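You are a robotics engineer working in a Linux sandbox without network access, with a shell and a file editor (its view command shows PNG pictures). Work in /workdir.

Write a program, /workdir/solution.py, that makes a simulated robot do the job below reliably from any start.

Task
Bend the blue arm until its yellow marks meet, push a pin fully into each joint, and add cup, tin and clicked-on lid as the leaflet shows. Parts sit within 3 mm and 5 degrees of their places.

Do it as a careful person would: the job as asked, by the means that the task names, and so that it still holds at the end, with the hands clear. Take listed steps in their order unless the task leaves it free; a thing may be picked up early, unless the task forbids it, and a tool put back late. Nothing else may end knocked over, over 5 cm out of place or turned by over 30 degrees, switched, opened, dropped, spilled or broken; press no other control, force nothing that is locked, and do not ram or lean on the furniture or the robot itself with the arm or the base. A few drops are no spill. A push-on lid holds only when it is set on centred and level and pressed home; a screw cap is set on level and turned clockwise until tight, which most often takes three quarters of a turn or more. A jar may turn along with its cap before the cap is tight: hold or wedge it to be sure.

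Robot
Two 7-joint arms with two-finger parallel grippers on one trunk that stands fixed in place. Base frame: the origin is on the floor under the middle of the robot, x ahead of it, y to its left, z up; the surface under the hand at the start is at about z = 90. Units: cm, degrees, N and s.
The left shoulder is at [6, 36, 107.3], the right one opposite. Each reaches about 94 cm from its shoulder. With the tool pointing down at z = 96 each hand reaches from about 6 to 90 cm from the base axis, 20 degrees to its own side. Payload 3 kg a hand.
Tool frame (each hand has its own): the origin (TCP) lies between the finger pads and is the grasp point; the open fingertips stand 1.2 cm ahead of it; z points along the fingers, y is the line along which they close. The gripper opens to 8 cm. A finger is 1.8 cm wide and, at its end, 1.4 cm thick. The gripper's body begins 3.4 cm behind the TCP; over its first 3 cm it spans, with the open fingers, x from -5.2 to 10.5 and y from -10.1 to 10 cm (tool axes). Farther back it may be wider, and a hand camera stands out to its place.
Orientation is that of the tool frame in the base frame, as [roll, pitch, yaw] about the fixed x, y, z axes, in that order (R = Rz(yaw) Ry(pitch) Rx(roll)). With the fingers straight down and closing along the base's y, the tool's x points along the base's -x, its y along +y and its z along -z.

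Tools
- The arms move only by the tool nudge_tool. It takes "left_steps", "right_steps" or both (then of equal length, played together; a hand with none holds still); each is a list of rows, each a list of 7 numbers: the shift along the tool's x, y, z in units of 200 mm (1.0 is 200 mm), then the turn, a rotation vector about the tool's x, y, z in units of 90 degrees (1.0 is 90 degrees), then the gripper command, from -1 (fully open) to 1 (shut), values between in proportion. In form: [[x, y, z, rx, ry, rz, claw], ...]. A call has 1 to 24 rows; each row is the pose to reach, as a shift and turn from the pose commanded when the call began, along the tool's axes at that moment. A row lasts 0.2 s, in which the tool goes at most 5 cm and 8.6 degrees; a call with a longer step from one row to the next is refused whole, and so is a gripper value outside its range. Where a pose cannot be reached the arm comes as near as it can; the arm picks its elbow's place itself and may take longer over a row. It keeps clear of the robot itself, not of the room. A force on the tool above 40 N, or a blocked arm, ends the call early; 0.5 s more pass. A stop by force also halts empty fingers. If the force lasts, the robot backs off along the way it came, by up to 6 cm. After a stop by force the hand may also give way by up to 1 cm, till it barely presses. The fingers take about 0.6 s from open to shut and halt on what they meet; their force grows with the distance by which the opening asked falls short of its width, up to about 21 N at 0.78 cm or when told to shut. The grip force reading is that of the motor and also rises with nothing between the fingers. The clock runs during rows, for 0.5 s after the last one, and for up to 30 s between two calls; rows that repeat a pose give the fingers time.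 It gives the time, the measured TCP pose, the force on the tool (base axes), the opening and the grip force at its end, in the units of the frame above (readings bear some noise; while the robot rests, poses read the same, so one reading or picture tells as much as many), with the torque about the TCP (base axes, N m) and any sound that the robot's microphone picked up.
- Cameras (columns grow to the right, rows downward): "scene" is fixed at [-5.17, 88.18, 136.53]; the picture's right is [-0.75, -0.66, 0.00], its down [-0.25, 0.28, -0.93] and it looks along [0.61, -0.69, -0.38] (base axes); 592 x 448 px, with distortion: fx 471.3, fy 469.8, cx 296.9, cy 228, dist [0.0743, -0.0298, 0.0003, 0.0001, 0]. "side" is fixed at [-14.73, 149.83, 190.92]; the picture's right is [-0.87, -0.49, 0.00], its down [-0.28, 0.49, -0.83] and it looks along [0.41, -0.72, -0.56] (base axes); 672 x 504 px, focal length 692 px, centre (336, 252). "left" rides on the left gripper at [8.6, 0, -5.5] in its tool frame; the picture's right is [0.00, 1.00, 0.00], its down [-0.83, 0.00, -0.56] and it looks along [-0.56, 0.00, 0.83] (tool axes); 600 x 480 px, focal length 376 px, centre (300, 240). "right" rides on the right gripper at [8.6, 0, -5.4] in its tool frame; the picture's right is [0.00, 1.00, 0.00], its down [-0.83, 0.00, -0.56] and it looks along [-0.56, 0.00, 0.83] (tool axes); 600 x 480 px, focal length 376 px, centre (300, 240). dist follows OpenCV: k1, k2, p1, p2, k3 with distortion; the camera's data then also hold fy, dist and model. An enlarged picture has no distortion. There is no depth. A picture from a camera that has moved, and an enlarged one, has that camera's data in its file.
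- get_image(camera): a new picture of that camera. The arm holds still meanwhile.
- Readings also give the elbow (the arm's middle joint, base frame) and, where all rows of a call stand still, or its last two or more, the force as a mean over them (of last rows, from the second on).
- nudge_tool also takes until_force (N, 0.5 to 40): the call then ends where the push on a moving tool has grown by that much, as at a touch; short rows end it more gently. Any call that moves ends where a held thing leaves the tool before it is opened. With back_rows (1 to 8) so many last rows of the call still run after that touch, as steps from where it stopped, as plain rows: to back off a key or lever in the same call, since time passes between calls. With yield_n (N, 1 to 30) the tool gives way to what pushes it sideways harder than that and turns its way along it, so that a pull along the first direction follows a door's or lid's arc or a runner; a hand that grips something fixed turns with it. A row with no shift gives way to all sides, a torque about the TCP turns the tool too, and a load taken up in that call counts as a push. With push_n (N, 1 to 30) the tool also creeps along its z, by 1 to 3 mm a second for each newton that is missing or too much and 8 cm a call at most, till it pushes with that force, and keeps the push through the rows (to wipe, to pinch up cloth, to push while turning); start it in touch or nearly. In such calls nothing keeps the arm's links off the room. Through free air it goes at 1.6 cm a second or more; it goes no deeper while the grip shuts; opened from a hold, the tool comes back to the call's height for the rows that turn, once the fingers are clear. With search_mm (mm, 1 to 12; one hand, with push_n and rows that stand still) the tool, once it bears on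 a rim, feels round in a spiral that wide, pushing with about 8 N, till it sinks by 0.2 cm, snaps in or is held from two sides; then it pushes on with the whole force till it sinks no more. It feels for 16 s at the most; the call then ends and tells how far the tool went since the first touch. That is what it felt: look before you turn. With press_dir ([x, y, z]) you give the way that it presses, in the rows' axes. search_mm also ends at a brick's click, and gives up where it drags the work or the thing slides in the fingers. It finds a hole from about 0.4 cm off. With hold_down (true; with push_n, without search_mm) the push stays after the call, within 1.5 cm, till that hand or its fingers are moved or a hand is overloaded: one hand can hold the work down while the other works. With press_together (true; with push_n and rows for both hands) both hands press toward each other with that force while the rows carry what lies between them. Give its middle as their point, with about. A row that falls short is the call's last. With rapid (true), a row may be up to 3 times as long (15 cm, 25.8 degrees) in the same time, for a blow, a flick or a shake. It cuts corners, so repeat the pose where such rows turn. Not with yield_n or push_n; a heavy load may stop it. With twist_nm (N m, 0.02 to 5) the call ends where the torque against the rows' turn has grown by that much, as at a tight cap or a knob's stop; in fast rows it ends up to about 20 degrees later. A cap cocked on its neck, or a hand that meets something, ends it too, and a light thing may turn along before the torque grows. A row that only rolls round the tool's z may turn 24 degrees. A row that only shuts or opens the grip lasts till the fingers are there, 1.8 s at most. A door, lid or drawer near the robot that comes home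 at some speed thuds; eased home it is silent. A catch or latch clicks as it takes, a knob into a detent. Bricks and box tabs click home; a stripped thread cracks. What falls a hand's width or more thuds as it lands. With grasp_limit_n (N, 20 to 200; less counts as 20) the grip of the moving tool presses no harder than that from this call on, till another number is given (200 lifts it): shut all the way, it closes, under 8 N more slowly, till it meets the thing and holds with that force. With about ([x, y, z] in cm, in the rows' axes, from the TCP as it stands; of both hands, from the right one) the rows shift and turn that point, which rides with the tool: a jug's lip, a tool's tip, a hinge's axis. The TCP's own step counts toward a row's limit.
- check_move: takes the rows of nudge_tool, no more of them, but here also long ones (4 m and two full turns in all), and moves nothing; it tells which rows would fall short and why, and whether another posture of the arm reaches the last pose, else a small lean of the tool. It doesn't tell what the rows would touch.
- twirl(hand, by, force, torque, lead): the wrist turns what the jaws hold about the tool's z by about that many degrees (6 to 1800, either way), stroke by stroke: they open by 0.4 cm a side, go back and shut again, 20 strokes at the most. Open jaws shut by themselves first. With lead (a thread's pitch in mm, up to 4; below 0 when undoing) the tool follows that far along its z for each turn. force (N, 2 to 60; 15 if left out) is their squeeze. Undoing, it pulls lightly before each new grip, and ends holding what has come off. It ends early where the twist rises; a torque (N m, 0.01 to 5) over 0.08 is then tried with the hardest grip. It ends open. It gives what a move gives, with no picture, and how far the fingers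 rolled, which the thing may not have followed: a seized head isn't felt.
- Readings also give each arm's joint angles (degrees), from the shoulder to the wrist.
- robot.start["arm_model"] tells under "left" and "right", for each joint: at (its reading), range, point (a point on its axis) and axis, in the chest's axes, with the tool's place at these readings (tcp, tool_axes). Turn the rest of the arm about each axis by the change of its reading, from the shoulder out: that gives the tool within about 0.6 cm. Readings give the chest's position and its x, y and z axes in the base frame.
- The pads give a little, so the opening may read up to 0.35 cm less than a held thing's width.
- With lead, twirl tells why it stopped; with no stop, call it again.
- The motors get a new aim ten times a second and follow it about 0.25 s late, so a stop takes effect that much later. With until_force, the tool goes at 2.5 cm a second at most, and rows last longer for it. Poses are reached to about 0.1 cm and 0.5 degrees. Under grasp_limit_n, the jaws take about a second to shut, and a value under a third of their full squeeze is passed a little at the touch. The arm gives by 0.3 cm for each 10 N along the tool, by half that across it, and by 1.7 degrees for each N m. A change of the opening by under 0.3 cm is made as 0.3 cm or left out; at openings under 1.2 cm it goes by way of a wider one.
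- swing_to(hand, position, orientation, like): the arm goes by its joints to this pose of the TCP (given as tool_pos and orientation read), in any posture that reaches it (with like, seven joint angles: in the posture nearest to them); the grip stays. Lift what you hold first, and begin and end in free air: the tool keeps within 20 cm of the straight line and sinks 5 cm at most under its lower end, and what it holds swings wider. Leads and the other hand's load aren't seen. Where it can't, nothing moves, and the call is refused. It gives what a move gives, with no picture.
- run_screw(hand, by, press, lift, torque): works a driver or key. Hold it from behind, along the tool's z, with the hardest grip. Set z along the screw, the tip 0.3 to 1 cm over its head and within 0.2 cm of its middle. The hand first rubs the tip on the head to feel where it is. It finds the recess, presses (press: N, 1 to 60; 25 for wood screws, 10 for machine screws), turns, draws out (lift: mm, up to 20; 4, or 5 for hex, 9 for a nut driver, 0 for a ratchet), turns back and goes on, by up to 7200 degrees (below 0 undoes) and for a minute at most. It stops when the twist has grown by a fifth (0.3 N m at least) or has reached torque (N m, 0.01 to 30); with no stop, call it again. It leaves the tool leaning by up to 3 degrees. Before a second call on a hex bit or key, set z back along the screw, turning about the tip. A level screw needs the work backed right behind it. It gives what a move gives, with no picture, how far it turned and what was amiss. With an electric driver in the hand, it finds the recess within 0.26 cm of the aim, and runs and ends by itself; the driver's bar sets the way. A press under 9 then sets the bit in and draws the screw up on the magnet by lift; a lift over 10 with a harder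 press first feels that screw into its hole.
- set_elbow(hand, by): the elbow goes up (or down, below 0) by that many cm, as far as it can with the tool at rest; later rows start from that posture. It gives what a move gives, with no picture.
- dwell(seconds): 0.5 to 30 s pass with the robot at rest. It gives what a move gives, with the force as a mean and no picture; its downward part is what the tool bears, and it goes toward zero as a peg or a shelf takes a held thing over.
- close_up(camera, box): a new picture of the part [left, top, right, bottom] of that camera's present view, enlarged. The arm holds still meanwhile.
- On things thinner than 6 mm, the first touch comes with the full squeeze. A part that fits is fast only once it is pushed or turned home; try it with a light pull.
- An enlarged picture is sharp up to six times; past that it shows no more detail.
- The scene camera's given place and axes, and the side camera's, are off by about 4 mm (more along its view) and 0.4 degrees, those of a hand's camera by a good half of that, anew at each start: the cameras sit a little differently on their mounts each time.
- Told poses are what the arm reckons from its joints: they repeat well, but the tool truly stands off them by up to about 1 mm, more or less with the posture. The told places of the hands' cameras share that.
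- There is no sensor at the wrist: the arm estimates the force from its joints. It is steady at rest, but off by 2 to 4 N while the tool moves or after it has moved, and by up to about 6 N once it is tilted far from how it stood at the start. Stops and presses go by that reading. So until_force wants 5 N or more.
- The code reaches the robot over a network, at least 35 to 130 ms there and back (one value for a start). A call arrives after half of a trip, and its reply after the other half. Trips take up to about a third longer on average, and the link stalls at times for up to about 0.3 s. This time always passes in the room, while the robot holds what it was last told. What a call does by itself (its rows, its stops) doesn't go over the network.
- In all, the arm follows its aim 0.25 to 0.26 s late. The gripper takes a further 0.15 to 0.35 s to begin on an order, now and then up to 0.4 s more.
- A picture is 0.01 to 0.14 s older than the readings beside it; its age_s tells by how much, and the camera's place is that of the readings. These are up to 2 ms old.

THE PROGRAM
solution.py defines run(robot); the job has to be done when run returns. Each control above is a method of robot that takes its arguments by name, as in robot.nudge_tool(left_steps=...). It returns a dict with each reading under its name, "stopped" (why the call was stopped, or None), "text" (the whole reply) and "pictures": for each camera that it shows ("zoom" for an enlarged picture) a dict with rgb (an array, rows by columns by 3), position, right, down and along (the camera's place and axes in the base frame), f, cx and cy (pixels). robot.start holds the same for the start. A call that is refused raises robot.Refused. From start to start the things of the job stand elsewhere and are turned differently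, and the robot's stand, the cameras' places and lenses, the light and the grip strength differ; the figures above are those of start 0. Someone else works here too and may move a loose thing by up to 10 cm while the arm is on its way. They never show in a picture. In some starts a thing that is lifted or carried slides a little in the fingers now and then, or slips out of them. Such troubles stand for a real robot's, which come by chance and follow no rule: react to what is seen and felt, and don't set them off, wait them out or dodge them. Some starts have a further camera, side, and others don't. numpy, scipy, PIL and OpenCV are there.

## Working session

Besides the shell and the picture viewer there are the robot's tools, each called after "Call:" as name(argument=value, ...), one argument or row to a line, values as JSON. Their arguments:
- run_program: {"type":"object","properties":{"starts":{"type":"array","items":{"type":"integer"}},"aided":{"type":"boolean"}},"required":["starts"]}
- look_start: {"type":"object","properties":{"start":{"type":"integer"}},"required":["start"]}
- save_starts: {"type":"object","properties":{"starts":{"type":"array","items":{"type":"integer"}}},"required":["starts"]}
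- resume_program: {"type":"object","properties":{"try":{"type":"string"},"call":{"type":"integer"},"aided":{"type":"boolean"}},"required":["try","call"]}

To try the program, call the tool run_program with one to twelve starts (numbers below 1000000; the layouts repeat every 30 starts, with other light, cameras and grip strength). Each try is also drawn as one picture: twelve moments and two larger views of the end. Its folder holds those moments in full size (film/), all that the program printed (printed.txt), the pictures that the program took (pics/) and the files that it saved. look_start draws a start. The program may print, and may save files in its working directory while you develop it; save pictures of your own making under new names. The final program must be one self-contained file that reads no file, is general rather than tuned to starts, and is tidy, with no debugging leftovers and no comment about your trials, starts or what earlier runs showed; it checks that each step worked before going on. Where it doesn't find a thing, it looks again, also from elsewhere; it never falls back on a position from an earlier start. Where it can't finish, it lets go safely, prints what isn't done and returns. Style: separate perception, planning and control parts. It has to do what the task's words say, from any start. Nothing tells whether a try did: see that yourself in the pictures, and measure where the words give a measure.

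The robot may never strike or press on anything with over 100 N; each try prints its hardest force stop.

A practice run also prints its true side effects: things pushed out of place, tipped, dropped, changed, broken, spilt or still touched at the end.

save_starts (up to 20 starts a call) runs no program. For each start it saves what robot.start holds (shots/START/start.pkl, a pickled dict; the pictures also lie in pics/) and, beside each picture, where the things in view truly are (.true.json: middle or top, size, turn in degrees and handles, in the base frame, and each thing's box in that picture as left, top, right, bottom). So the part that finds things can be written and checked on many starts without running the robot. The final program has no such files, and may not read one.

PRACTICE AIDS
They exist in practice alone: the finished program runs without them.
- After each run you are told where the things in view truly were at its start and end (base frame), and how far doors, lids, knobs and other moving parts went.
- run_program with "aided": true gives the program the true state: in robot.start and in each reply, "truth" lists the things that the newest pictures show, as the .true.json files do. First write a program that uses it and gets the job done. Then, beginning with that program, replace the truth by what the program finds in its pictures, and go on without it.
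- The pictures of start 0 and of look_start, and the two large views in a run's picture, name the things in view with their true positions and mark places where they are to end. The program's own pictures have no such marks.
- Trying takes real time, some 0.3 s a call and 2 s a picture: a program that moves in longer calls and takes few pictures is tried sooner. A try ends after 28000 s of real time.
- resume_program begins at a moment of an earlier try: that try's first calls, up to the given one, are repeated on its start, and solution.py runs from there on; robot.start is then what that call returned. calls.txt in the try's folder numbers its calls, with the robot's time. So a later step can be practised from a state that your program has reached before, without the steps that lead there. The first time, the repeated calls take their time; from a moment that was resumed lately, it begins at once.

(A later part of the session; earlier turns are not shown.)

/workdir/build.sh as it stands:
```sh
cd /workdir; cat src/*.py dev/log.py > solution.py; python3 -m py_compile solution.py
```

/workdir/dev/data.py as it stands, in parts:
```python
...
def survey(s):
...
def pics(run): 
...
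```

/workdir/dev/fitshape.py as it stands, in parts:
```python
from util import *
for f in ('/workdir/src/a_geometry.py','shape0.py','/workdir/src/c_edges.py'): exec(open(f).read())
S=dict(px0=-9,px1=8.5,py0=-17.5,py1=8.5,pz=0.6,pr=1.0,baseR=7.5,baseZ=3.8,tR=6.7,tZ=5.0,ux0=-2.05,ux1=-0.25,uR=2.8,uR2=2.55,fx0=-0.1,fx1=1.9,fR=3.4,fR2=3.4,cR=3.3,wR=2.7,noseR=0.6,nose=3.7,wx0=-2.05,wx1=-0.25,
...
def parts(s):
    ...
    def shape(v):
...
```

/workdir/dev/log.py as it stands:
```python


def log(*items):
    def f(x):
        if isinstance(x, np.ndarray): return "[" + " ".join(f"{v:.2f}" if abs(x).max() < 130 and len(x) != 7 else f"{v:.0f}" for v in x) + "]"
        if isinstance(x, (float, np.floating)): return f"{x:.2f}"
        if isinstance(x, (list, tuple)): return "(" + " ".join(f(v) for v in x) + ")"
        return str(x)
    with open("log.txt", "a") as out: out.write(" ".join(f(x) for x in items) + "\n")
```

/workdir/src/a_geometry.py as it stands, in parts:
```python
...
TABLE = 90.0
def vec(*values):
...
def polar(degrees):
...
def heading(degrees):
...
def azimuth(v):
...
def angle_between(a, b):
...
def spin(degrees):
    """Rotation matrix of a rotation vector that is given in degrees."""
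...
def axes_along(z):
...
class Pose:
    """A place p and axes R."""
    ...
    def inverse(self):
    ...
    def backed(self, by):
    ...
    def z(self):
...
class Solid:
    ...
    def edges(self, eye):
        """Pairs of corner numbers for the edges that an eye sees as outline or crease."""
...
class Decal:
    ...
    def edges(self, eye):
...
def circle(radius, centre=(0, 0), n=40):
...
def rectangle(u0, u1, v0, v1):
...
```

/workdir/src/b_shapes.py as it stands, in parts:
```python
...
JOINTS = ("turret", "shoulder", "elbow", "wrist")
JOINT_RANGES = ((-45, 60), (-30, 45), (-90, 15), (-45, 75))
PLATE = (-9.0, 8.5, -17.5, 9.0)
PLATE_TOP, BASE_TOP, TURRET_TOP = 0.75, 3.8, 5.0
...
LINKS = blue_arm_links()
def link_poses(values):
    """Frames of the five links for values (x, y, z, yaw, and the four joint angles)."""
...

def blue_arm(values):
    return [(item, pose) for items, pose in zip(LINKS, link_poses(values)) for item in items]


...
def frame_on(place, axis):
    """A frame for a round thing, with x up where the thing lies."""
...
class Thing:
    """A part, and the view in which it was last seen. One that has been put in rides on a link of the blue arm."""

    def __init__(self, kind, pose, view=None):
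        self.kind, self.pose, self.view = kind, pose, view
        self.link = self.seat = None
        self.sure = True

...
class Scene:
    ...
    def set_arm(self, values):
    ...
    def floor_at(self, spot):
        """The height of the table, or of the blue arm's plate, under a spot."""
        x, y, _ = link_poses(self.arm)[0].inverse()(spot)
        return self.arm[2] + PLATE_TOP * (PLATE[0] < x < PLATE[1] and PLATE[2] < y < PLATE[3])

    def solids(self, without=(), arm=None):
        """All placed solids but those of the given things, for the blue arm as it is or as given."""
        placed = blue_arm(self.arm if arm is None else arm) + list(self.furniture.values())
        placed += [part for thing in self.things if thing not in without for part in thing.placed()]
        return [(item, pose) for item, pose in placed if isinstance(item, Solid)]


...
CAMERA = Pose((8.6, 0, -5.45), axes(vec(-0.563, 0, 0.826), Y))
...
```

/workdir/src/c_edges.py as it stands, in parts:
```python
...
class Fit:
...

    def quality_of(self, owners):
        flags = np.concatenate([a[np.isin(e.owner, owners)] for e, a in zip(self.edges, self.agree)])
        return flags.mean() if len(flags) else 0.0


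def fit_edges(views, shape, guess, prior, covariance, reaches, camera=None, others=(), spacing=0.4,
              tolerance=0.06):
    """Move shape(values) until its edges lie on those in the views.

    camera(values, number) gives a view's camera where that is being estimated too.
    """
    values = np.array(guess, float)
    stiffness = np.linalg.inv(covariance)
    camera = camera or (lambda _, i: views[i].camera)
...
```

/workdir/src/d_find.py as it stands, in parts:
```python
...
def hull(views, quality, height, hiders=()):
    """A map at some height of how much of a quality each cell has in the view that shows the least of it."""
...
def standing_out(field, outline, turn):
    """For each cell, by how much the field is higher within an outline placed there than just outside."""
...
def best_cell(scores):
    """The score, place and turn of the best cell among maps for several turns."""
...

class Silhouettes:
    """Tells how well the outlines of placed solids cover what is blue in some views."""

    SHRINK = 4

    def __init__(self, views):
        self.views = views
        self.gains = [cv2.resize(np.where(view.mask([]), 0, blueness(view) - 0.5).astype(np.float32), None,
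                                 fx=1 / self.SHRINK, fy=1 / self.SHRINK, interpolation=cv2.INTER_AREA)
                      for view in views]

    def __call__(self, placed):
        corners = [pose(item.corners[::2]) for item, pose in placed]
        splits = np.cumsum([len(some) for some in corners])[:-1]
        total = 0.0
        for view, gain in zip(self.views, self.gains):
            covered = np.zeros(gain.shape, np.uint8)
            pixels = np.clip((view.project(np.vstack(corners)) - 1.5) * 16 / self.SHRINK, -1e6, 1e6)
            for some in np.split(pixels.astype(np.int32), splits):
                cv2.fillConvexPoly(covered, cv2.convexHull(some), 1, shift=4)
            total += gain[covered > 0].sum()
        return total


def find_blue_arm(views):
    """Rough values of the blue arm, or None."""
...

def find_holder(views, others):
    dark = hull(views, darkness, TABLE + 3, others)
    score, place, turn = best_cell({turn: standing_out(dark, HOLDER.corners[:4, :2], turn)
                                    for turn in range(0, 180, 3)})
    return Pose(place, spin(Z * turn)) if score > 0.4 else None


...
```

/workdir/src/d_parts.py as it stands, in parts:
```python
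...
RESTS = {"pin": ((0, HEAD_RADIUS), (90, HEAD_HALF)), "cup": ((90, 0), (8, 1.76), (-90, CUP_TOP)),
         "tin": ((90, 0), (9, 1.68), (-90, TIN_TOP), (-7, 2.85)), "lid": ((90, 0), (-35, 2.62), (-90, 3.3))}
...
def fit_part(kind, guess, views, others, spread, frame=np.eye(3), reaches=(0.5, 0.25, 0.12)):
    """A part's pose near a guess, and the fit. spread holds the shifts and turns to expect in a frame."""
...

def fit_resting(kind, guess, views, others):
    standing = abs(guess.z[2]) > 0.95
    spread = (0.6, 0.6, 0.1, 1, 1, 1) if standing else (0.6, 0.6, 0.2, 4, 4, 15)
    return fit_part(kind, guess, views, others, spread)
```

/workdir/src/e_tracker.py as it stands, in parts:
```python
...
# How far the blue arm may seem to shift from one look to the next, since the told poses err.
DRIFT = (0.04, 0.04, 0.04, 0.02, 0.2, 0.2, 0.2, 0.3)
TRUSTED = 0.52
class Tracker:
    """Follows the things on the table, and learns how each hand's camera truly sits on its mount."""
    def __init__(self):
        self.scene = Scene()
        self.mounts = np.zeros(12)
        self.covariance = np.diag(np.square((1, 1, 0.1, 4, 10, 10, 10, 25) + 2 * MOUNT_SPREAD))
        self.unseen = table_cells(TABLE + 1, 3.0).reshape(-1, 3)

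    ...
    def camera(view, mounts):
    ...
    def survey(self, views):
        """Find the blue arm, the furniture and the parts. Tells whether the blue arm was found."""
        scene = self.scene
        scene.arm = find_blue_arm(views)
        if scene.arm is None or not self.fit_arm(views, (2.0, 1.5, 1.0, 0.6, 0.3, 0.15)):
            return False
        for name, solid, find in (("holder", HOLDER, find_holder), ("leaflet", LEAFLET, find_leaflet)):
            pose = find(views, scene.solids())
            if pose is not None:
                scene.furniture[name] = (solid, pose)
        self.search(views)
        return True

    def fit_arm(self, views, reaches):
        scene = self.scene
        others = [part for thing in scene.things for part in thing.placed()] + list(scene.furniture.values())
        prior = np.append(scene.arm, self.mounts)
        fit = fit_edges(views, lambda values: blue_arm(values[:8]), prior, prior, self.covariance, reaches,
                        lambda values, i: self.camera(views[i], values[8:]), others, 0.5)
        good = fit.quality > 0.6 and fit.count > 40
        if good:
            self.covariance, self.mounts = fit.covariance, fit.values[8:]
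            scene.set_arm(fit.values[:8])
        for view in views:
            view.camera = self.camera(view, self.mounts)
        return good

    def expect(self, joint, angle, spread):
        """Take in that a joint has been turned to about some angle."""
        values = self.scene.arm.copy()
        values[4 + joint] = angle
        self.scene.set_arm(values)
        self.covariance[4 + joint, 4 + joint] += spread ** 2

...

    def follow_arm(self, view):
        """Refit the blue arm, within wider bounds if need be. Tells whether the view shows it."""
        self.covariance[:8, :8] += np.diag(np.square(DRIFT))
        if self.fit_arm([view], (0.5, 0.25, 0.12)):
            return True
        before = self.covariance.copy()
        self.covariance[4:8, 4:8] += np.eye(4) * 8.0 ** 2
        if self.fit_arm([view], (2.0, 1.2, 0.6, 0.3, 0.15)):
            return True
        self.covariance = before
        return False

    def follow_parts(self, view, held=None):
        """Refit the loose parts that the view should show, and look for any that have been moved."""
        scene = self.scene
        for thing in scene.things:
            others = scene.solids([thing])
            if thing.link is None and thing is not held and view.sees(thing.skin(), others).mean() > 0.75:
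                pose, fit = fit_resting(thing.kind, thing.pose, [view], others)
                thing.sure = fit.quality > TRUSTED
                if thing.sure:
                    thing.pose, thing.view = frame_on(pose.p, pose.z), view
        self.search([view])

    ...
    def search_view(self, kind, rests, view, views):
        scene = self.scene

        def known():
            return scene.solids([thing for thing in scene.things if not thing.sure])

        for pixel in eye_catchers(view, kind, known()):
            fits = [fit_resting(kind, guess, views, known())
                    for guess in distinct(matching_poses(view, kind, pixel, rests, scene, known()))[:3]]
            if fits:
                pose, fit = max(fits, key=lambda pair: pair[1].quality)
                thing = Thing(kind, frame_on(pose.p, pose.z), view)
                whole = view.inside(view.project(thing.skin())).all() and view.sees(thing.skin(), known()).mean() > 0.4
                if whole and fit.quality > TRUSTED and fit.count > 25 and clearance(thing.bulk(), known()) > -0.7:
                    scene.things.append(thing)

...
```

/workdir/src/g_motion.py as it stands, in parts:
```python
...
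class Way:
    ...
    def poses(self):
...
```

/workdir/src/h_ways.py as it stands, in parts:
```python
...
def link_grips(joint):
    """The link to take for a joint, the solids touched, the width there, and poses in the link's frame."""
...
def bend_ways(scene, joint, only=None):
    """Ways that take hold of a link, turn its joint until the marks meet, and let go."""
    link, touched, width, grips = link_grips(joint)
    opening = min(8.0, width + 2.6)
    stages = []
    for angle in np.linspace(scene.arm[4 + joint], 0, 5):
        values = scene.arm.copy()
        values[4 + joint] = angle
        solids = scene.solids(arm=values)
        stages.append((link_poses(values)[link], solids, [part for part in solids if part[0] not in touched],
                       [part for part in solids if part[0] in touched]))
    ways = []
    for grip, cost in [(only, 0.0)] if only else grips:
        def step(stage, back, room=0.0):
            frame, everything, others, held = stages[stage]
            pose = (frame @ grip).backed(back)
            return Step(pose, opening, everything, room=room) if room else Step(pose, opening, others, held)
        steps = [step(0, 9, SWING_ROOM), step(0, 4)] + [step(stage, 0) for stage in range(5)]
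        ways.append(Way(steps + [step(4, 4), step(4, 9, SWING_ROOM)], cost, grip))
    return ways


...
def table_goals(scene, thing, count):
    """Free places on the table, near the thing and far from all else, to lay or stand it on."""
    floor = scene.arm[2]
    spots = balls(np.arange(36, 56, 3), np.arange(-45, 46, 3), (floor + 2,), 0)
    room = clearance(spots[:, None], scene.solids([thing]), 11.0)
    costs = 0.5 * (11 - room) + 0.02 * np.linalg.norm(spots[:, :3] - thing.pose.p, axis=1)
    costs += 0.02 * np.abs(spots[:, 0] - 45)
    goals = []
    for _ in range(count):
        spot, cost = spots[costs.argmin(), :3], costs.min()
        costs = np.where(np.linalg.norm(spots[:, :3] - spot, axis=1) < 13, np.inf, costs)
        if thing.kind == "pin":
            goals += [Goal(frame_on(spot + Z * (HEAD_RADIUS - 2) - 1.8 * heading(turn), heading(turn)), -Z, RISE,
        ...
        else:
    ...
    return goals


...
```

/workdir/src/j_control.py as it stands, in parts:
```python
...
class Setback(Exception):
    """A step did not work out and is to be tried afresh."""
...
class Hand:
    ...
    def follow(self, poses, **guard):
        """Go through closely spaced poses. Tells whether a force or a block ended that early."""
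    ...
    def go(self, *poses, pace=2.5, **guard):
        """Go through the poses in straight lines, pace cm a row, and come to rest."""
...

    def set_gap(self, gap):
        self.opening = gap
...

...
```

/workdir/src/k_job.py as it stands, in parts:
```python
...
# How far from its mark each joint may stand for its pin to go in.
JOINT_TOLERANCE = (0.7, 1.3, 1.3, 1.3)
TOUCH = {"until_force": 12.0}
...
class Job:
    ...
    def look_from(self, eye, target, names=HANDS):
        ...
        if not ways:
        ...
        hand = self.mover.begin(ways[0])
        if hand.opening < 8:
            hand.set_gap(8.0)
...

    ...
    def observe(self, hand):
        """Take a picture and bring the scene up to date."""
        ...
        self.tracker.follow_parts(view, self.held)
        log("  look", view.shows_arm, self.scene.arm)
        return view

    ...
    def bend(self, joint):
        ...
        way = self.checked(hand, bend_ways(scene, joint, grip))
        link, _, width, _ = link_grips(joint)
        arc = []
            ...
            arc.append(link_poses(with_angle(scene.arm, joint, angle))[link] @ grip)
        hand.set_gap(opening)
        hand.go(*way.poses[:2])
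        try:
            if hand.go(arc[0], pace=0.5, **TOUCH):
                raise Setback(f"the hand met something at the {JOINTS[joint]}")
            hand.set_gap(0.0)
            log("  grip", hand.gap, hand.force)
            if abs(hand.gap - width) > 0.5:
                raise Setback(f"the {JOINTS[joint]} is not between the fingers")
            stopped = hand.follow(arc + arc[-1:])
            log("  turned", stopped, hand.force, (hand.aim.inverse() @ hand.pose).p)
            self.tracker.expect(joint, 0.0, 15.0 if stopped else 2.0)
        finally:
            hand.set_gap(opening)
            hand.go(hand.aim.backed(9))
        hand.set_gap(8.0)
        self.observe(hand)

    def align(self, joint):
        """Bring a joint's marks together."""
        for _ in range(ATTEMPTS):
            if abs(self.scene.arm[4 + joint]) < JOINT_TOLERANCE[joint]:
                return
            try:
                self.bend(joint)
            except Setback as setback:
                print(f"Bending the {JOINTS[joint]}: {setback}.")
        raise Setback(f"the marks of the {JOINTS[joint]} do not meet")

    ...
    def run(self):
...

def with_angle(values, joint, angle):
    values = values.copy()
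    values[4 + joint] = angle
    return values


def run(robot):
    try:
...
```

View /tmp/m.png

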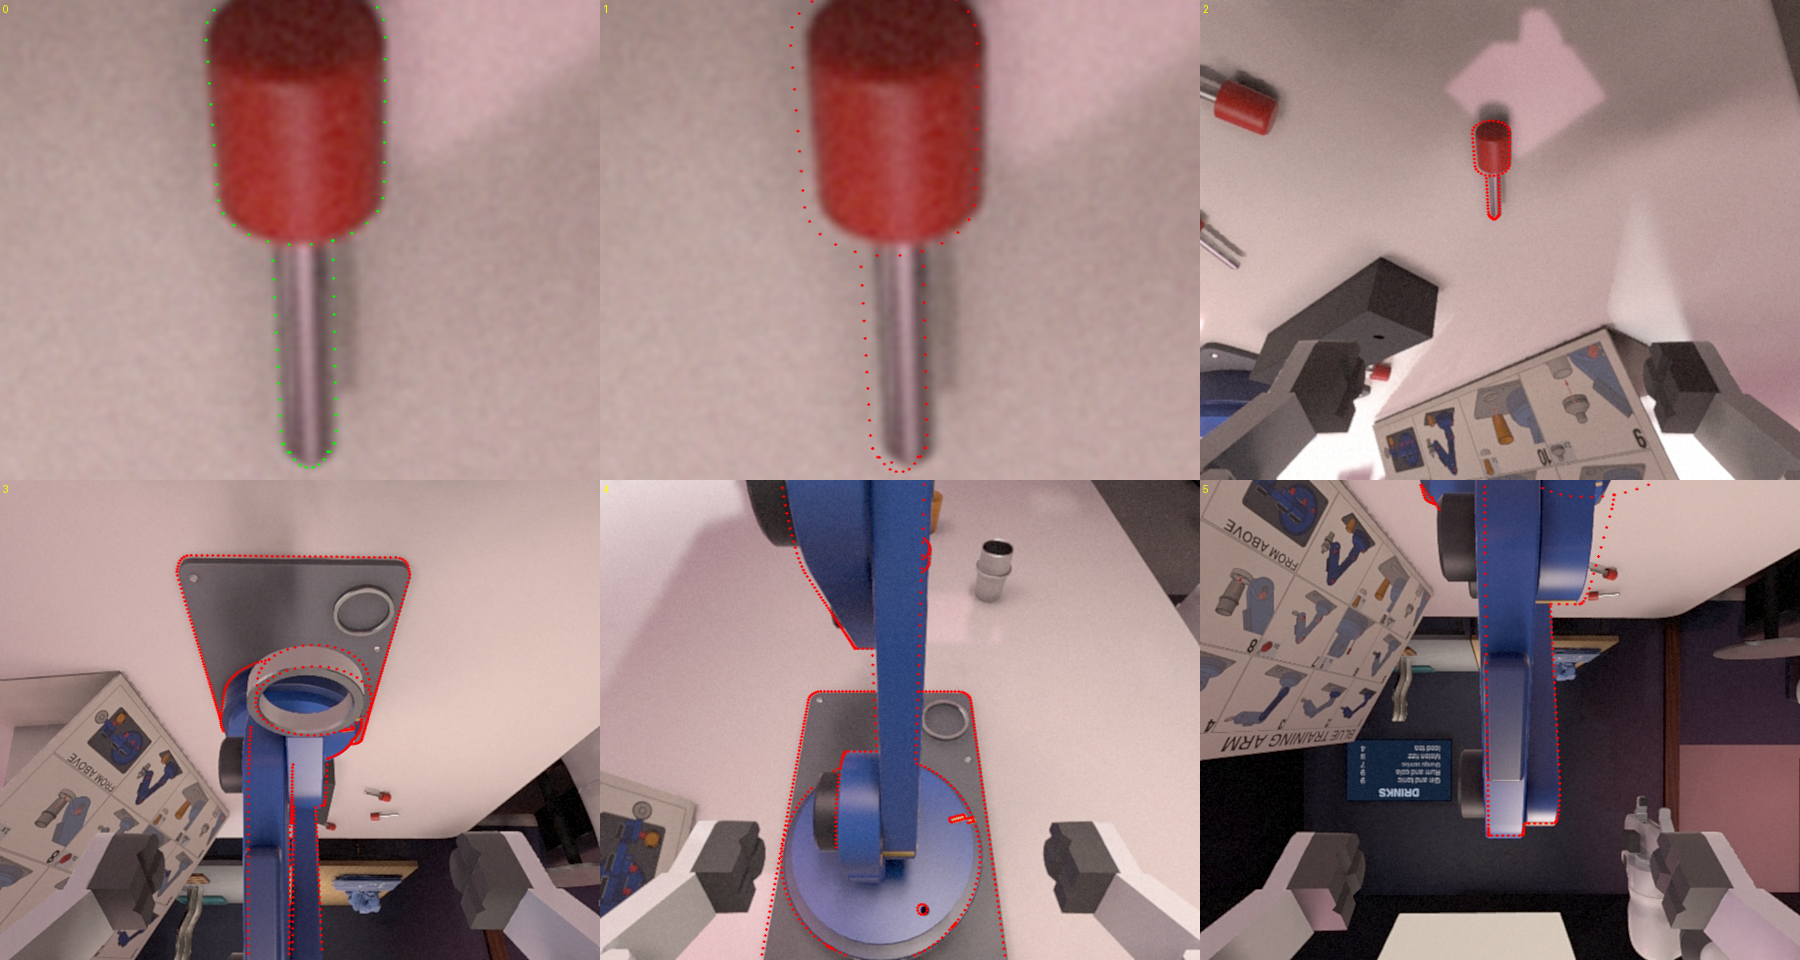

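```bash
cd /workdir; python3 - <<'EOF'
p='/workdir/src/d_parts.py';s=open(p).read()
a=s.index('def fit_resting')
s=s[:a]+'''def settled(kind, pose, scene):
    """The resting pose that is nearest to a pose. A part may lean where it lies on something."""
    rise = 90 - angle_between(pose.z, Z)
    rest, height = min(RESTS[kind], key=lambda rest: abs(rest[0] - rise))
    axis = pose.z if 5 < abs(rest - rise) < 20 else heading(azimuth(pose.z)) * polar(rest)[0] + Z * polar(rest)[1]
    return frame_on(np.append(pose.p[:2], scene.floor_at(pose.p) + height), axis)


def fit_resting(kind, guess, views, scene, others):
    spread = (0.6, 0.6, 0.02) + ((0.2, 0.2, 0.2) if abs(guess.z[2]) > 0.95 else (1.5, 1.5, 15))
    pose, fit = fit_part(kind, settled(kind, guess, scene), views, others, spread)
    return settled(kind, pose, scene), fit
'''
open(p,'w').write(s)
p='/workdir/src/b_shapes.py';s=open(p).read()
s=s.replace("return self.arm[2] + PLATE_TOP *","return TABLE + PLATE_TOP *")
s=s.replace('''def blue_arm(values):''','''def with_angle(values, joint, angle):
    values = np.array(values, float)
    values[4 + joint] = angle
    return values


def blue_arm(values):''')
open(p,'w').write(s)
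p='/workdir/src/h_ways.py';s=open(p).read()
s=s.replace("    floor = scene.arm[2]\n","").replace("(floor + 2,)","(TABLE + 2,)")
s=s.replace('''        values = scene.arm.copy()
        values[4 + joint] = angle
''','''        values = with_angle(scene.arm, joint, angle)
''')
open(p,'w').write(s)
p='/workdir/src/e_tracker.py';s=open(p).read()
s=s.replace("fit_resting(thing.kind, thing.pose, [view], others)","fit_resting(thing.kind, thing.pose, [view], scene, others)")
s=s.replace("frame_on(pose.p, pose.z), view\n","pose, view\n").replace("Thing(kind, frame_on(pose.p, pose.z), view)","Thing(kind, pose, view)")
s=s.replace("fit_resting(kind, guess, views, known())","fit_resting(kind, guess, views, scene, known())")
s=s.replace("0.02, 0.2, 0.2, 0.2, 0.3)","0.02, 0.03, 0.03, 0.03, 0.03)")
a=s.index('    def expect(');b=s.index('    def follow_arm')
s=s[:a]+'''    def loosen(self, joints, spread):
        """Take in that some joints may have turned by about so much."""
        for joint in joints:
            self.covariance[4 + joint, 4 + joint] += spread ** 2

'''+s[b:]
s=s.replace("        self.covariance[4:8, 4:8] += np.eye(4) * 8.0 ** 2\n","        self.loosen(range(4), 8.0)\n")
open(p,'w').write(s)
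p='/workdir/src/k_job.py';s=open(p).read()
a=s.index('def with_angle');b=s.index('def run(robot)')
s=s[:a]+s[b:]
a=s.index('        link, _, width, _ = link_grips(joint)');b=s.index('    def align(')
s=s[:a]+'''        hand.set_gap(opening)
        hand.go(*way.poses[:2])
        try:
            if hand.go(way.poses[2], pace=0.5, **TOUCH):
                raise Setback(f"the hand met something at the {JOINTS[joint]}")
            hand.set_gap(0.0)
            if abs(hand.gap - link_grips(joint)[2]) > 0.5:
                raise Setback(f"the {JOINTS[joint]} is not between the fingers")
            frame = link_poses(scene.arm)[joint + 1]
            turned = hand.turn_about(frame.p, frame.R @ (X if joint else Z), -scene.arm[4 + joint])
            log("  turned", turned, hand.force, (hand.aim.inverse() @ hand.pose).p)
            scene.set_arm(with_angle(scene.arm, joint, scene.arm[4 + joint] + turned))
        finally:
            self.tracker.loosen([joint], 2.0)
            self.tracker.loosen(set(range(4)) - set(self.filled), 0.7)
            hand.set_gap(opening)
            hand.go(hand.aim.backed(9))
        self.inspect_arm()

    def inspect_arm(self):
        """Look at the blue arm from the side that bears its marks."""
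        frame = link_poses(self.scene.arm)[1]
        for eye in (vec(-28, -6, 30), vec(-22, -20, 34), vec(-24, 10, 32)):
            if self.observe(self.look_from(frame(eye), frame(vec(0, -7, 14)))).shows_arm:
                return
        raise Setback("the blue arm cannot be made out")

'''+s[b:]
s=s.replace("JOINT_TOLERANCE = (0.7, 1.3, 1.3, 1.3)","JOINT_TOLERANCE = (0.5, 0.9, 0.9, 1.0)")
s=s.replace('''        if hand.opening < 8:''','''        log("  from", hand.name, (hand.aim @ CAMERA).p, hand.joints, ways[0].cost)
        if hand.opening < 8:''')
open(p,'w').write(s)
p='/workdir/src/j_control.py';s=open(p).read()
s=s.replace('''    def set_gap(self, gap):''','''    def turn_about(self, pivot, axis, angle):
        """Carry what is held round an axis, making up for the arm's give. Tells how far it went."""
        start, hinge = self.aim, Pose(pivot, axes_along(axis))
        first, asked, gone = azimuth(hinge.inverse()(self.pose.p)), 0.0, 0.0
        for _ in range(4):
            more = angle - gone
            if abs(more) < 0.2 or abs(asked + more - angle) > 5:
                break
            turns = np.linspace(asked, asked + more, 2 + int(abs(more) / 2.5))[1:]
            arc = [hinge @ Pose(R=spin(Z * turn)) @ hinge.inverse() @ start for turn in turns]
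            stopped = self.follow(arc + arc[-1:])
            asked, gone = asked + more, (azimuth(hinge.inverse()(self.pose.p)) - first + 180) % 360 - 180
            if stopped:
                break
        return gone

    def set_gap(self, gap):''')
open(p,'w').write(s)
EOF
sh build.sh
```

```text
(no output)
```

Call:
run_program(
  starts=[1],
)

```text
start 1: the program ran to its end; ended at 251 s after 134 calls; force stops 0; side effects: none; picture: runs/014_start1/film.png
truly, at the start (base frame, cm): red locking pin middle [49.3, 34.1, 90.8], turned -120.0 degrees; red locking pin middle [66.8, 23.2, 90.8], turned 108.0 degrees; red locking pin middle [45.9, 44.4, 90.8], turned 107.0 degrees; red locking pin middle [57.0, 49.9, 90.8], turned -131.0 degrees; small shaker tin middle [50.2, -27.0, 93.5], turned 150.0 degrees; small orange cup middle [58.2, -44.5, 92.6], turned -43.0 degrees; small shaker lid middle [62.9, -25.0, 91.7], turned 82.0 degrees; blue forearm middle [74.1, -7.6, 108.7], turned to -60.0 degrees (shut -90.0, open 15.0); blue wrist middle [75.9, -15.6, 105.1], turned to 45.0 degrees (shut -45.0, open 75.0); blue upper arm middle [65.6, 2.4, 105.8], turned to 30.0 degrees (shut -30.0, open 45.0); pin holder middle [60.0, 31.0, 92.0], turned -90.0 degrees; blue turret middle [64.0, 8.8, 96.9], turned to 30.0 degrees (shut -45.0, open 60.0); leaflet middle [87.7, 25.7, 103.3], turned -83.0 degrees
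truly, at the end (base frame, cm): red locking pin middle [49.3, 34.1, 90.8], turned -120.0 degrees; red locking pin middle [66.8, 23.2, 90.8], turned 108.0 degrees; red locking pin middle [45.9, 44.4, 90.8], turned 107.0 degrees; red locking pin middle [57.0, 49.9, 90.8], turned -131.0 degrees; small shaker tin middle [50.2, -27.0, 93.5], turned 150.0 degrees; small orange cup middle [58.2, -44.5, 92.6], turned -43.0 degrees; small shaker lid middle [62.9, -25.0, 91.7], turned 82.0 degrees; blue wrist middle [62.2, -6.3, 104.1], turned to 45.0 degrees (shut -45.0, open 75.0); blue forearm middle [64.5, -1.3, 111.1], turned to -0.2 degrees (shut -90.0, open 15.0); blue upper arm middle [62.2, 5.7, 108.3], turned to -0.3 degrees (shut -30.0, open 45.0); blue turret middle [64.1, 8.5, 96.9], turned to -0.3 degrees (shut -45.0, open 60.0)
truly, parts that move: blue forearm turns from -90 (shut) to 15 (open) degrees: -60 at the start, -60 to 1 on the way, -0.2 at the end; blue wrist turns from -45 (shut) to 75 (open) degrees: 45 at the start, 45 to 45 on the way, 45 at the end; blue upper arm turns from -30 (shut) to 45 (open) degrees: 30 at the start, -0.3 to 30.2 on the way, -0.3 at the end; blue turret turns from -45 (shut) to 60 (open) degrees: 30 at the start, -0.4 to 31 on the way, -0.3 at the end
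Bending the turret: no place to look from.
Bending the wrist: the wrist is not between the fingers.
Bending the wrist: the wrist is not between the fingers.
Bending the wrist: the wrist is not between the fingers.
Bending the wrist: the wrist is not between the fingers.
Bending the wrist: the wrist is not between the fingers.
Bending the wrist: the wrist is not between the fingers.
Bending the wrist: the wrist is not between the fingers.
Bending the wrist: the wrist is not between the fingers.
Not done: the marks of the wrist do not meet.
```

```bash
cd /workdir; cat runs/014_start1/log.txt | tail -n +2
```

```text
  from right [36 -12 138] [15 -15 12 98 12 99 24] 0.37
  from right [50 -28 140] [6 2 -3 77 28 105 -9] 0.38
  from left [38 14 138] [17 -12 11 94 -2 103 30] 0.47
  from left [52 44 141] [-15 13 2 59 21 120 -18] 0.49
  from left [34 46 138] [-17 -24 0 106 5 108 -20] 0.43
survey [63.48 8.69 90.01 -0.11 30.11 30.12 -60.32 19.37] [0.06 0.10 -0.37 -0.06 -0.09 -0.08 0.02 -0.10 0.12 -0.08 -0.37 0.13] ((cup [58.09 -44.52 90.00]) (pin [68.39 23.88 90.80]) (pin [47.72 35.27 90.80]) (pin [47.55 45.13 90.80]) (pin [55.62 51.31 90.80]) (tin [50.16 -26.91 90.00]) (lid [62.83 -24.92 90.00])) ((holder [60.00 31.50 90.00] 90.00) (leaflet [78.47 26.35 90.00] 9.00))
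bend 0 left [9 1 16 116 39 35 -63] 0.62
  look True [63.52 8.76 90.05 -0.08 30.11 30.11 -60.25 19.29]
  turned -29.97 [-2.00 -1.40 1.00] [-0.08 -0.02 -0.01]
bend 1 left [0 6 19 106 42 60 -90] 0.22
  look True [63.62 8.73 90.10 -0.08 -0.24 30.44 -60.35 19.00]
  turned -30.53 [-6.10 -4.70 -8.10] [0.14 -0.17 0.42]
  from right [35.58 2.89 120.10] [19 -12 28 119 -17 57 57] 0.59
  look True [63.60 8.64 90.07 -0.10 -0.03 -0.31 -60.03 18.97]
bend 2 right [22 37 19 32 -17 115 -59] 2.03
  look True [63.47 8.59 90.08 -0.12 -0.11 -0.28 -60.08 19.06]
  turned 59.98 [0.70 -4.40 4.90] [-0.01 -0.04 -0.16]
  from left [35.45 2.70 120.08] [9 -23 32 128 -5 50 42] 0.55
  look True [63.52 8.64 89.99 -0.11 -0.43 -0.21 1.11 19.17]
bend 2 right [12 7 -2 107 61 69 -105] 0.95
  look True [63.42 8.52 90.05 -0.08 0.01 -0.14 1.06 19.15]
  turned -0.95 [0.10 -3.20 -1.20] [0.03 -0.02 0.08]
  from left [35.41 2.56 120.05] [11 -22 30 128 -6 50 43] 0.56
  look True [63.47 8.58 89.96 -0.07 -0.44 -0.18 -0.01 19.18]
bend 3 right [15 4 -8 116 48 64 -106] 0.79
  look True [63.43 8.66 90.01 -0.08 -0.29 5.16 -2.97 12.00]
bend 3 right [15 3 -7 115 43 62 -102] 0.30
  look True [63.44 8.69 90.01 -0.08 -0.40 5.57 -3.96 12.51]
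bend 3 right [14 3 -6 115 42 63 -102] 0.30
  look True [63.46 8.71 90.01 -0.09 -0.45 5.66 -4.42 13.17]
bend 3 right [14 3 -6 115 43 63 -102] 0.30
  look True [63.44 8.72 90.01 -0.10 -0.47 5.80 -4.70 13.57]
bend 3 right [13 3 -5 115 43 63 -103] 0.30
  look True [63.46 8.72 90.00 -0.10 -0.45 5.94 -4.95 13.88]
bend 3 right [12 3 -4 115 43 63 -103] 0.30
  look True [63.45 8.72 89.99 -0.11 -0.51 6.01 -5.28 14.10]
bend 3 right [11 3 -4 116 43 63 -103] 0.30
  look True [63.46 8.73 89.99 -0.12 -0.53 5.90 -5.31 14.73]
bend 3 right [11 3 -3 116 44 63 -103] 0.30
  look True [63.45 8.75 89.98 -0.13 -0.55 5.83 -5.08 15.21]
```

```bash
cd /workdir; cp src/d_find.py /tmp/d_find_sil.py; python3 - <<'EOF'
p='/workdir/src/d_find.py';s=open(p).read()
a=s.index('class Silhouettes');b=s.index('def find_holder')
s=s[:a]+'''def find_base(views):
    """The place and yaw of the blue arm's base, or None."""
    disc = standing_out(hull(views, blueness, TABLE + BASE_TOP - 0.5), circle(7.4), 0)
    plate = hull(views, darkness, TABLE + PLATE_TOP / 2)
    score, place, yaw = best_cell({turn: 2 * disc + standing_out(plate, rectangle(*PLATE), turn)
                                   for turn in range(-180, 180, 3)})
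    return np.append(place, yaw) if score > 1.0 else None


def find_angle(views, values, joint, others):
    """A joint's angle, tried from all over its range. The joints before it have to be known."""
    def link(angle):
        frame = link_poses(with_angle(values, joint, angle[0]))[joint + 1]
        return [(item, frame) for item in LINKS[joint + 1]]

    before = [(item, frame) for items, frame in zip(LINKS[:joint + 1], link_poses(values)) for item in items]
    fits = [fit_edges(views, link, [angle], [angle], np.eye(1) * 8.0 ** 2, (1.2, 0.6, 0.3), None,
                      before + list(others), 0.6, 0.2) for angle in np.arange(*JOINT_RANGES[joint], 9.0) + 4.5]
    print('    ',joint,[(round(f.values[0]),round(f.quality,2)) for f in sorted(fits,key=lambda f:-f.quality)[:6]])
    return max(fits, key=lambda fit: fit.count * fit.quality).values[0]


'''+s[b:]
open(p,'w').write(s)
EOF
cd dev; cat > c8.py <<'EOF'
from data import *
for s in sys.argv[1:]:
    V=survey(int(s)) if s.isdigit() else pics(s)[:6];t=time.time()
    v=np.append(find_base(V),np.zeros(4))
    for j in range(4): v[4+j]=find_angle(V,v,j,[])
    print(s,v.round(1),'%.1f'%(time.time()-t))
EOF
python3 c8.py 014_start1 0 3; python3 c8.py 1 2 4 5 6 7 8 9 10 11 | grep -v '^  '
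```

```text
     0 [(30, 0.68), (30, 0.68), (30, 0.68), (30, 0.68), (23, 0.5), (44, 0.49)]
     1 [(30, 0.63), (19, 0.37), (37, 0.33), (-5, 0.29), (10, 0.29), (3, 0.28)]
     2 [(-60, 0.65), (-60, 0.63), (-49, 0.32), (-45, 0.27), (-81, 0.26), (-78, 0.25)]
     3 [(46, 0.68), (46, 0.68), (55, 0.57), (36, 0.43), (-5, 0.38), (-5, 0.37)]
014_start1 [ 63.5   9.   90.    0.   29.9  29.6 -60.   45.6] 11.3
     0 [(30, 0.65), (31, 0.65), (31, 0.65), (31, 0.65), (38, 0.49), (46, 0.47)]
     1 [(31, 0.49), (28, 0.46), (10, 0.36), (17, 0.34), (3, 0.33), (-27, 0.32)]
     2 [(-60, 0.43), (-64, 0.41), (-72, 0.34), (-51, 0.28), (-87, 0.27), (-47, 0.22)]
     3 [(46, 0.38), (45, 0.38), (30, 0.31), (30, 0.28), (60, 0.27), (56, 0.27)]
0 [ 58.5  18.5  90.    0.   30.4  30.5 -60.4  45.6] 8.8
     0 [(27, 0.57), (27, 0.56), (28, 0.56), (28, 0.56), (24, 0.46), (33, 0.4)]
     1 [(28, 0.42), (32, 0.4), (10, 0.35), (42, 0.34), (-25, 0.32), (1, 0.31)]
     2 [(-58, 0.46), (-54, 0.25), (-79, 0.23), (-79, 0.23), (-63, 0.2), (21, 0.11)]
     3 [(47, 0.7), (47, 0.7), (54, 0.54), (19, 0.5), (-2, 0.49), (-1, 0.49)]
3 [ 63.5   3.5  90.    3.   27.3  27.6 -57.6  46.8] 6.5
1 [ 63.5   9.   90.    0.   30.2  29.8 -60.5  47.8] 7.8
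2 [ 64.    8.5  90.    0.   27.8  27.5 -55.3  33.6] 6.7
4 [ 63.5  23.   90.    0.   28.3  27.8 -58.5  44.4] 8.6
5 [ 58.5  -2.   90.    0.   27.2  26.6 -58.8  44. ] 8.6
6 [ 63.5  -1.5  90.    0.   31.3  31.  -58.2  42.3] 8.2
7 [ 63.5   3.5  90.    0.   29.5  32.2 -60.8  41.9] 7.5
8 [ 58.5  13.5  90.    0.   32.3  32.2 -59.6  41.2] 7.7
9 [ 59.   19.   90.    0.   28.3  29.5 -61.4  45.1] 6.3
10 [ 59.   -1.5  90.    0.   29.5  30.9 -61.   43.9] 6.2
11 [ 58.5   3.5  90.    0.   28.   29.7 -61.6  43.3] 6.3
```

```bash
cd /workdir; python3 - <<'EOF'
p='/workdir/src/d_find.py';s=open(p).read()
s='\n'.join(l for l in s.split('\n') if not l.startswith("    print('    ',joint"))
s=s.replace('''    before = [(item, frame) for items, frame in zip(LINKS[:joint + 1], link_poses(values)) for item in items]
    fits = [fit_edges(views, link, [angle], [angle], np.eye(1) * 8.0 ** 2, (1.2, 0.6, 0.3), None,
                      before + list(others), 0.6, 0.2) for angle in np.arange(*JOINT_RANGES[joint], 9.0) + 4.5]
''','''    hiders = blue_arm(values, joint + 1) + list(others)
    fits = [fit_edges(views, link, [angle], [angle], np.eye(1) * 8.0 ** 2, (1.2, 0.6, 0.3), None, hiders, 0.6, 0.15)
            for angle in np.arange(*JOINT_RANGES[joint], 8.0) + 4]
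''')
open(p,'w').write(s)
p='/workdir/src/b_shapes.py';s=open(p).read()
s=s.replace('''def blue_arm(values):
    return [(item, pose) for items, pose in zip(LINKS, link_poses(values)) for item in items]''','''def blue_arm(values, links=5):
    return [(item, pose) for items, pose in zip(LINKS[:links], link_poses(values)) for item in items]''')
open(p,'w').write(s)
p='/workdir/src/c_edges.py';s=open(p).read()
a=s.index('    def quality_of');b=s.index('def fit_edges')
s=s[:a]+'''    def worst(self, groups):
        """The lowest quality among groups of shapes that show well. groups holds a number for each shape."""
        group = np.asarray(groups)[np.concatenate([edges.owner for edges in self.edges])]
        shown, agreed = np.bincount(group, minlength=1), np.bincount(group, np.concatenate(self.agree), 1)
        self.parts=(shown,(agreed/np.maximum(1,shown)).round(2))
        return np.min((agreed / np.maximum(shown, 1))[shown > 30], initial=1.0)


'''+s[b:]
open(p,'w').write(s)
p='/workdir/src/e_tracker.py';s=open(p).read()
a=s.index('        scene.arm = find_blue_arm(views)');b=s.index('        for name, solid, find in')
s=s[:a]+'''        base = find_base(views)
        if base is None:
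            return False
        scene.arm = np.append(base, np.zeros(4))
        if not self.find_joints(views):
            scene.arm = None
            return False
'''+s[b:]
a=s.index('    def fit_arm(');b=s.index('    def loosen(')
s=s[:a]+'''    def fit_arm(self, views, guess, covariance, reaches, links=5):
        """Fit the first links of the blue arm, and the cameras' mounts."""
        return fit_edges(views, lambda values: blue_arm(values[:8], links), guess, np.append(guess[:8], self.mounts),
                         covariance, reaches, lambda values, i: self.camera(views[i], values[8:]),
                         self.scene.solids(links=0), 0.5)

    def adopt(self, fit, views):
        """Take a fit over if all links agree with the views, and tell whether they do."""
        worst = fit.worst([link for link, items in enumerate(LINKS) for _ in items])
        self.last=fit
        good = fit.quality > 0.6 and fit.count > 40 and worst > 0.45
        if good:
            self.covariance, self.mounts = fit.covariance, fit.values[8:]
            self.scene.set_arm(fit.values[:8])
        for view in views:
            view.camera = self.camera(view, self.mounts)
        return good

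    def find_joints(self, views):
        """Find all joint angles afresh, from the base outward."""
        values, covariance = np.append(self.scene.arm, self.mounts), self.covariance.copy()
        covariance[4:8, 4:8] += np.eye(4) * 10.0 ** 2
        for joint in range(4):
            values = self.fit_arm(views, values, covariance, (1.0, 0.5, 0.25), joint + 1).values
            values[4 + joint] = find_angle(views, values[:8], joint, self.scene.solids(links=0))
        return self.adopt(self.fit_arm(views, values, covariance, (0.8, 0.4, 0.2, 0.12)), views)

'''+s[b:]
a=s.index('    def follow_arm(');b=s.index('    def follow_parts(')
s=s[:a]+'''    def follow_arm(self, view):
        """Refit the blue arm. Tells whether the view shows it as expected."""
        self.covariance[:8, :8] += np.diag(np.square(DRIFT))
        guess = np.append(self.scene.arm, self.mounts)
        return self.adopt(self.fit_arm([view], guess, self.covariance, (0.7, 0.4, 0.2, 0.12)), [view])

'''+s[b:]
s=s.replace("(1, 1, 0.1, 4, 10, 10, 10, 25)","(1, 1, 0.1, 4, 1, 1, 1, 1)")
open(p,'w').write(s)
p='/workdir/src/b_shapes.py';s=open(p).read()
s=s.replace('''    def solids(self, without=(), arm=None):
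        """All placed solids but those of the given things, for the blue arm as it is or as given."""
        placed = blue_arm(self.arm if arm is None else arm) + list(self.furniture.values())''','''    def solids(self, without=(), arm=None, links=5):
        """All placed solids but those of the given things, with the blue arm as it is or as given."""
        placed = blue_arm(self.arm if arm is None else arm, links) + list(self.furniture.values())''')
open(p,'w').write(s)
p='/workdir/src/k_job.py';s=open(p).read()
s=s.replace('''            if self.observe(self.look_from(frame(eye), frame(vec(0, -7, 14)))).shows_arm:
                return
''','''            view = self.observe(self.look_from(frame(eye), frame(vec(-4, -7, 15))))
            if view.shows_arm or self.tracker.find_joints([view]):
                return
''')
s=s.replace('log("  look", view.shows_arm, self.scene.arm)','log("  look", view.shows_arm, self.scene.arm, self.tracker.last.parts[0].tolist(), self.tracker.last.parts[1])')
open(p,'w').write(s)
EOF
cd dev; cat > c8.py <<'EOF'
from data import *
for s in sys.argv[1:]:
    V=survey(int(s)) if s.isdigit() else pics(s)[:6];t=time.time()
    T=Tracker();T.scene.arm=np.append(find_base(V),np.zeros(4));ok=T.find_joints(V)
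    print(s,ok,T.scene.arm.round(1),T.last.parts,'%.1f'%(time.time()-t))
    if not s.isdigit():
        f=T.fit_arm(V,np.append(with_angle(T.scene.arm,3,19),T.mounts),T.covariance,(.3,.15));f.worst([link for link, items in enumerate(LINKS) for _ in items]);print(f.parts)
EOF
python3 c8.py 014_start1 0 3 1 2 4 & python3 c8.py  5 6 7 8 9 10 11; wait
```

```text
014_start1 True [ 63.5   8.7  90.   -0.1  30.1  30.2 -60.4  45.5] (array([1438,  288,  553,  315,  457]), array([0.95, 0.86, 0.91, 0.82, 0.78])) 18.3
(array([1437,  288,  551,  293,  528]), array([0.95, 0.86, 0.91, 0.8 , 0.37]))
0 True [ 58.8  18.4  90.1  -0.2  30.   29.8 -60.   45.4] (array([822, 172, 354, 135, 259]), array([0.96, 0.86, 0.94, 0.92, 0.8 ])) 12.3
3 True [ 63.6   3.4  90.1  -0.1  30.3  30.2 -59.8  45.2] (array([886, 198, 344,  72, 162]), array([0.95, 0.77, 0.87, 0.85, 0.8 ])) 9.9
1 True [ 63.5   8.7  90.   -0.1  30.1  30.1 -60.2  45.9] (array([882, 160, 307, 131, 270]), array([0.96, 0.9 , 0.9 , 0.83, 0.79])) 12.5
2 True [ 63.6   8.5  90.1  -0.1  30.1  30.2 -60.2  45.5] (array([882, 159, 305, 111, 210]), array([0.97, 0.86, 0.95, 0.86, 0.85])) 10.2
4 True [ 63.7  23.3  90.1  -0.2  30.   30.1 -60.2  45.1] (array([815, 178, 276, 167, 197]), array([1.  , 0.92, 0.99, 0.9 , 0.8 ])) 9.0
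5 True [ 58.6  -1.6  90.1  -0.   30.   30.  -60.   44.8] (array([883, 197, 281,  93, 171]), array([0.95, 0.95, 0.99, 0.88, 0.83])) 10.9
6 True [ 63.4  -1.4  89.9  -0.2  30.   30.2 -60.4  45.1] (array([879, 237, 304,  67, 164]), array([0.94, 0.89, 0.96, 0.9 , 0.88])) 12.1
7 True [ 63.6   3.6  89.9  -0.   30.1  30.3 -60.2  44.8] (array([925, 202, 359, 113, 235]), array([0.97, 0.93, 0.96, 0.81, 0.81])) 9.9
8 True [ 58.4  13.5  90.   -0.   29.9  30.  -60.1  44.9] (array([871, 181, 333, 181, 252]), array([0.98, 0.93, 0.96, 0.96, 0.84])) 10.6
9 True [ 58.7  18.5  89.9  -0.1  29.9  30.1 -60.2  45.1] (array([822, 170, 338, 130, 276]), array([0.98, 0.92, 0.95, 0.94, 0.8 ])) 10.1
10 True [ 58.8  -1.5  89.9  -0.1  29.9  30.  -60.   44.7] (array([883, 197, 282,  98, 172]), array([0.96, 0.92, 0.98, 0.86, 0.84])) 10.3
11 True [ 58.7   3.6  89.9  -0.1  29.9  30.1 -60.2  44.8] (array([913, 222, 275, 139, 101]), array([0.96, 0.9 , 0.94, 0.81, 0.71])) 10.9
```

```bash
cd /workdir; sed -i 's/worst > 0.45/worst > 0.5/' src/e_tracker.py; sh build.sh
```

```text
(no output)
```

Call:
run_program(
  starts=[1],
)

```text
start 1: the program ran to its end; ended at 315 s after 141 calls; force stops 0; side effects: none; picture: runs/015_start1/film.png
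truly, at the start (base frame, cm): red locking pin middle [49.3, 34.1, 90.8], turned -120.0 degrees; red locking pin middle [66.8, 23.2, 90.8], turned 108.0 degrees; red locking pin middle [45.9, 44.4, 90.8], turned 107.0 degrees; red locking pin middle [57.0, 49.9, 90.8], turned -131.0 degrees; small shaker tin middle [50.2, -27.0, 93.5], turned 150.0 degrees; small orange cup middle [58.2, -44.5, 92.6], turned -43.0 degrees; small shaker lid middle [62.9, -25.0, 91.7], turned 82.0 degrees; blue forearm middle [74.1, -7.6, 108.7], turned to -60.0 degrees (shut -90.0, open 15.0); blue wrist middle [75.9, -15.6, 105.1], turned to 45.0 degrees (shut -45.0, open 75.0); blue upper arm middle [65.6, 2.4, 105.8], turned to 30.0 degrees (shut -30.0, open 45.0); pin holder middle [60.0, 31.0, 92.0], turned -90.0 degrees; blue turret middle [64.0, 8.8, 96.9], turned to 30.0 degrees (shut -45.0, open 60.0); leaflet middle [87.7, 25.7, 103.3], turned -83.0 degrees
truly, at the end (base frame, cm): red locking pin middle [49.3, 34.1, 90.8], turned -120.0 degrees; red locking pin middle [66.8, 23.2, 90.8], turned 108.0 degrees; red locking pin middle [45.9, 44.4, 90.8], turned 107.0 degrees; red locking pin middle [60.6, 13.2, 94.1], turned 55.0 degrees; small shaker tin middle [50.2, -27.0, 93.5], turned 150.0 degrees; small orange cup middle [58.2, -44.5, 92.6], turned -43.0 degrees; small shaker lid middle [62.9, -25.0, 91.7], turned 82.0 degrees; pin holder middle [60.0, 31.0, 92.0], turned -90.0 degrees; blue turret middle [64.1, 8.5, 96.9], turned to 0.2 degrees (shut -45.0, open 60.0); blue upper arm middle [62.2, 5.7, 108.3], turned to -0.4 degrees (shut -30.0, open 45.0); leaflet middle [87.7, 25.7, 103.3], turned -83.0 degrees
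truly, parts that move: blue forearm turns from -90 (shut) to 15 (open) degrees: -60 at the start, -60 to 1.6 on the way, -0.1 at the end; blue wrist turns from -45 (shut) to 75 (open) degrees: 45 at the start, 0.7 to 45.1 on the way, 0.7 at the end; blue upper arm turns from -30 (shut) to 45 (open) degrees: 30 at the start, -0.5 to 30.5 on the way, -0.4 at the end; blue turret turns from -45 (shut) to 60 (open) degrees: 30 at the start, 0 to 31.6 on the way, 0.2 at the end
Not done: the pin is not where it was.
```

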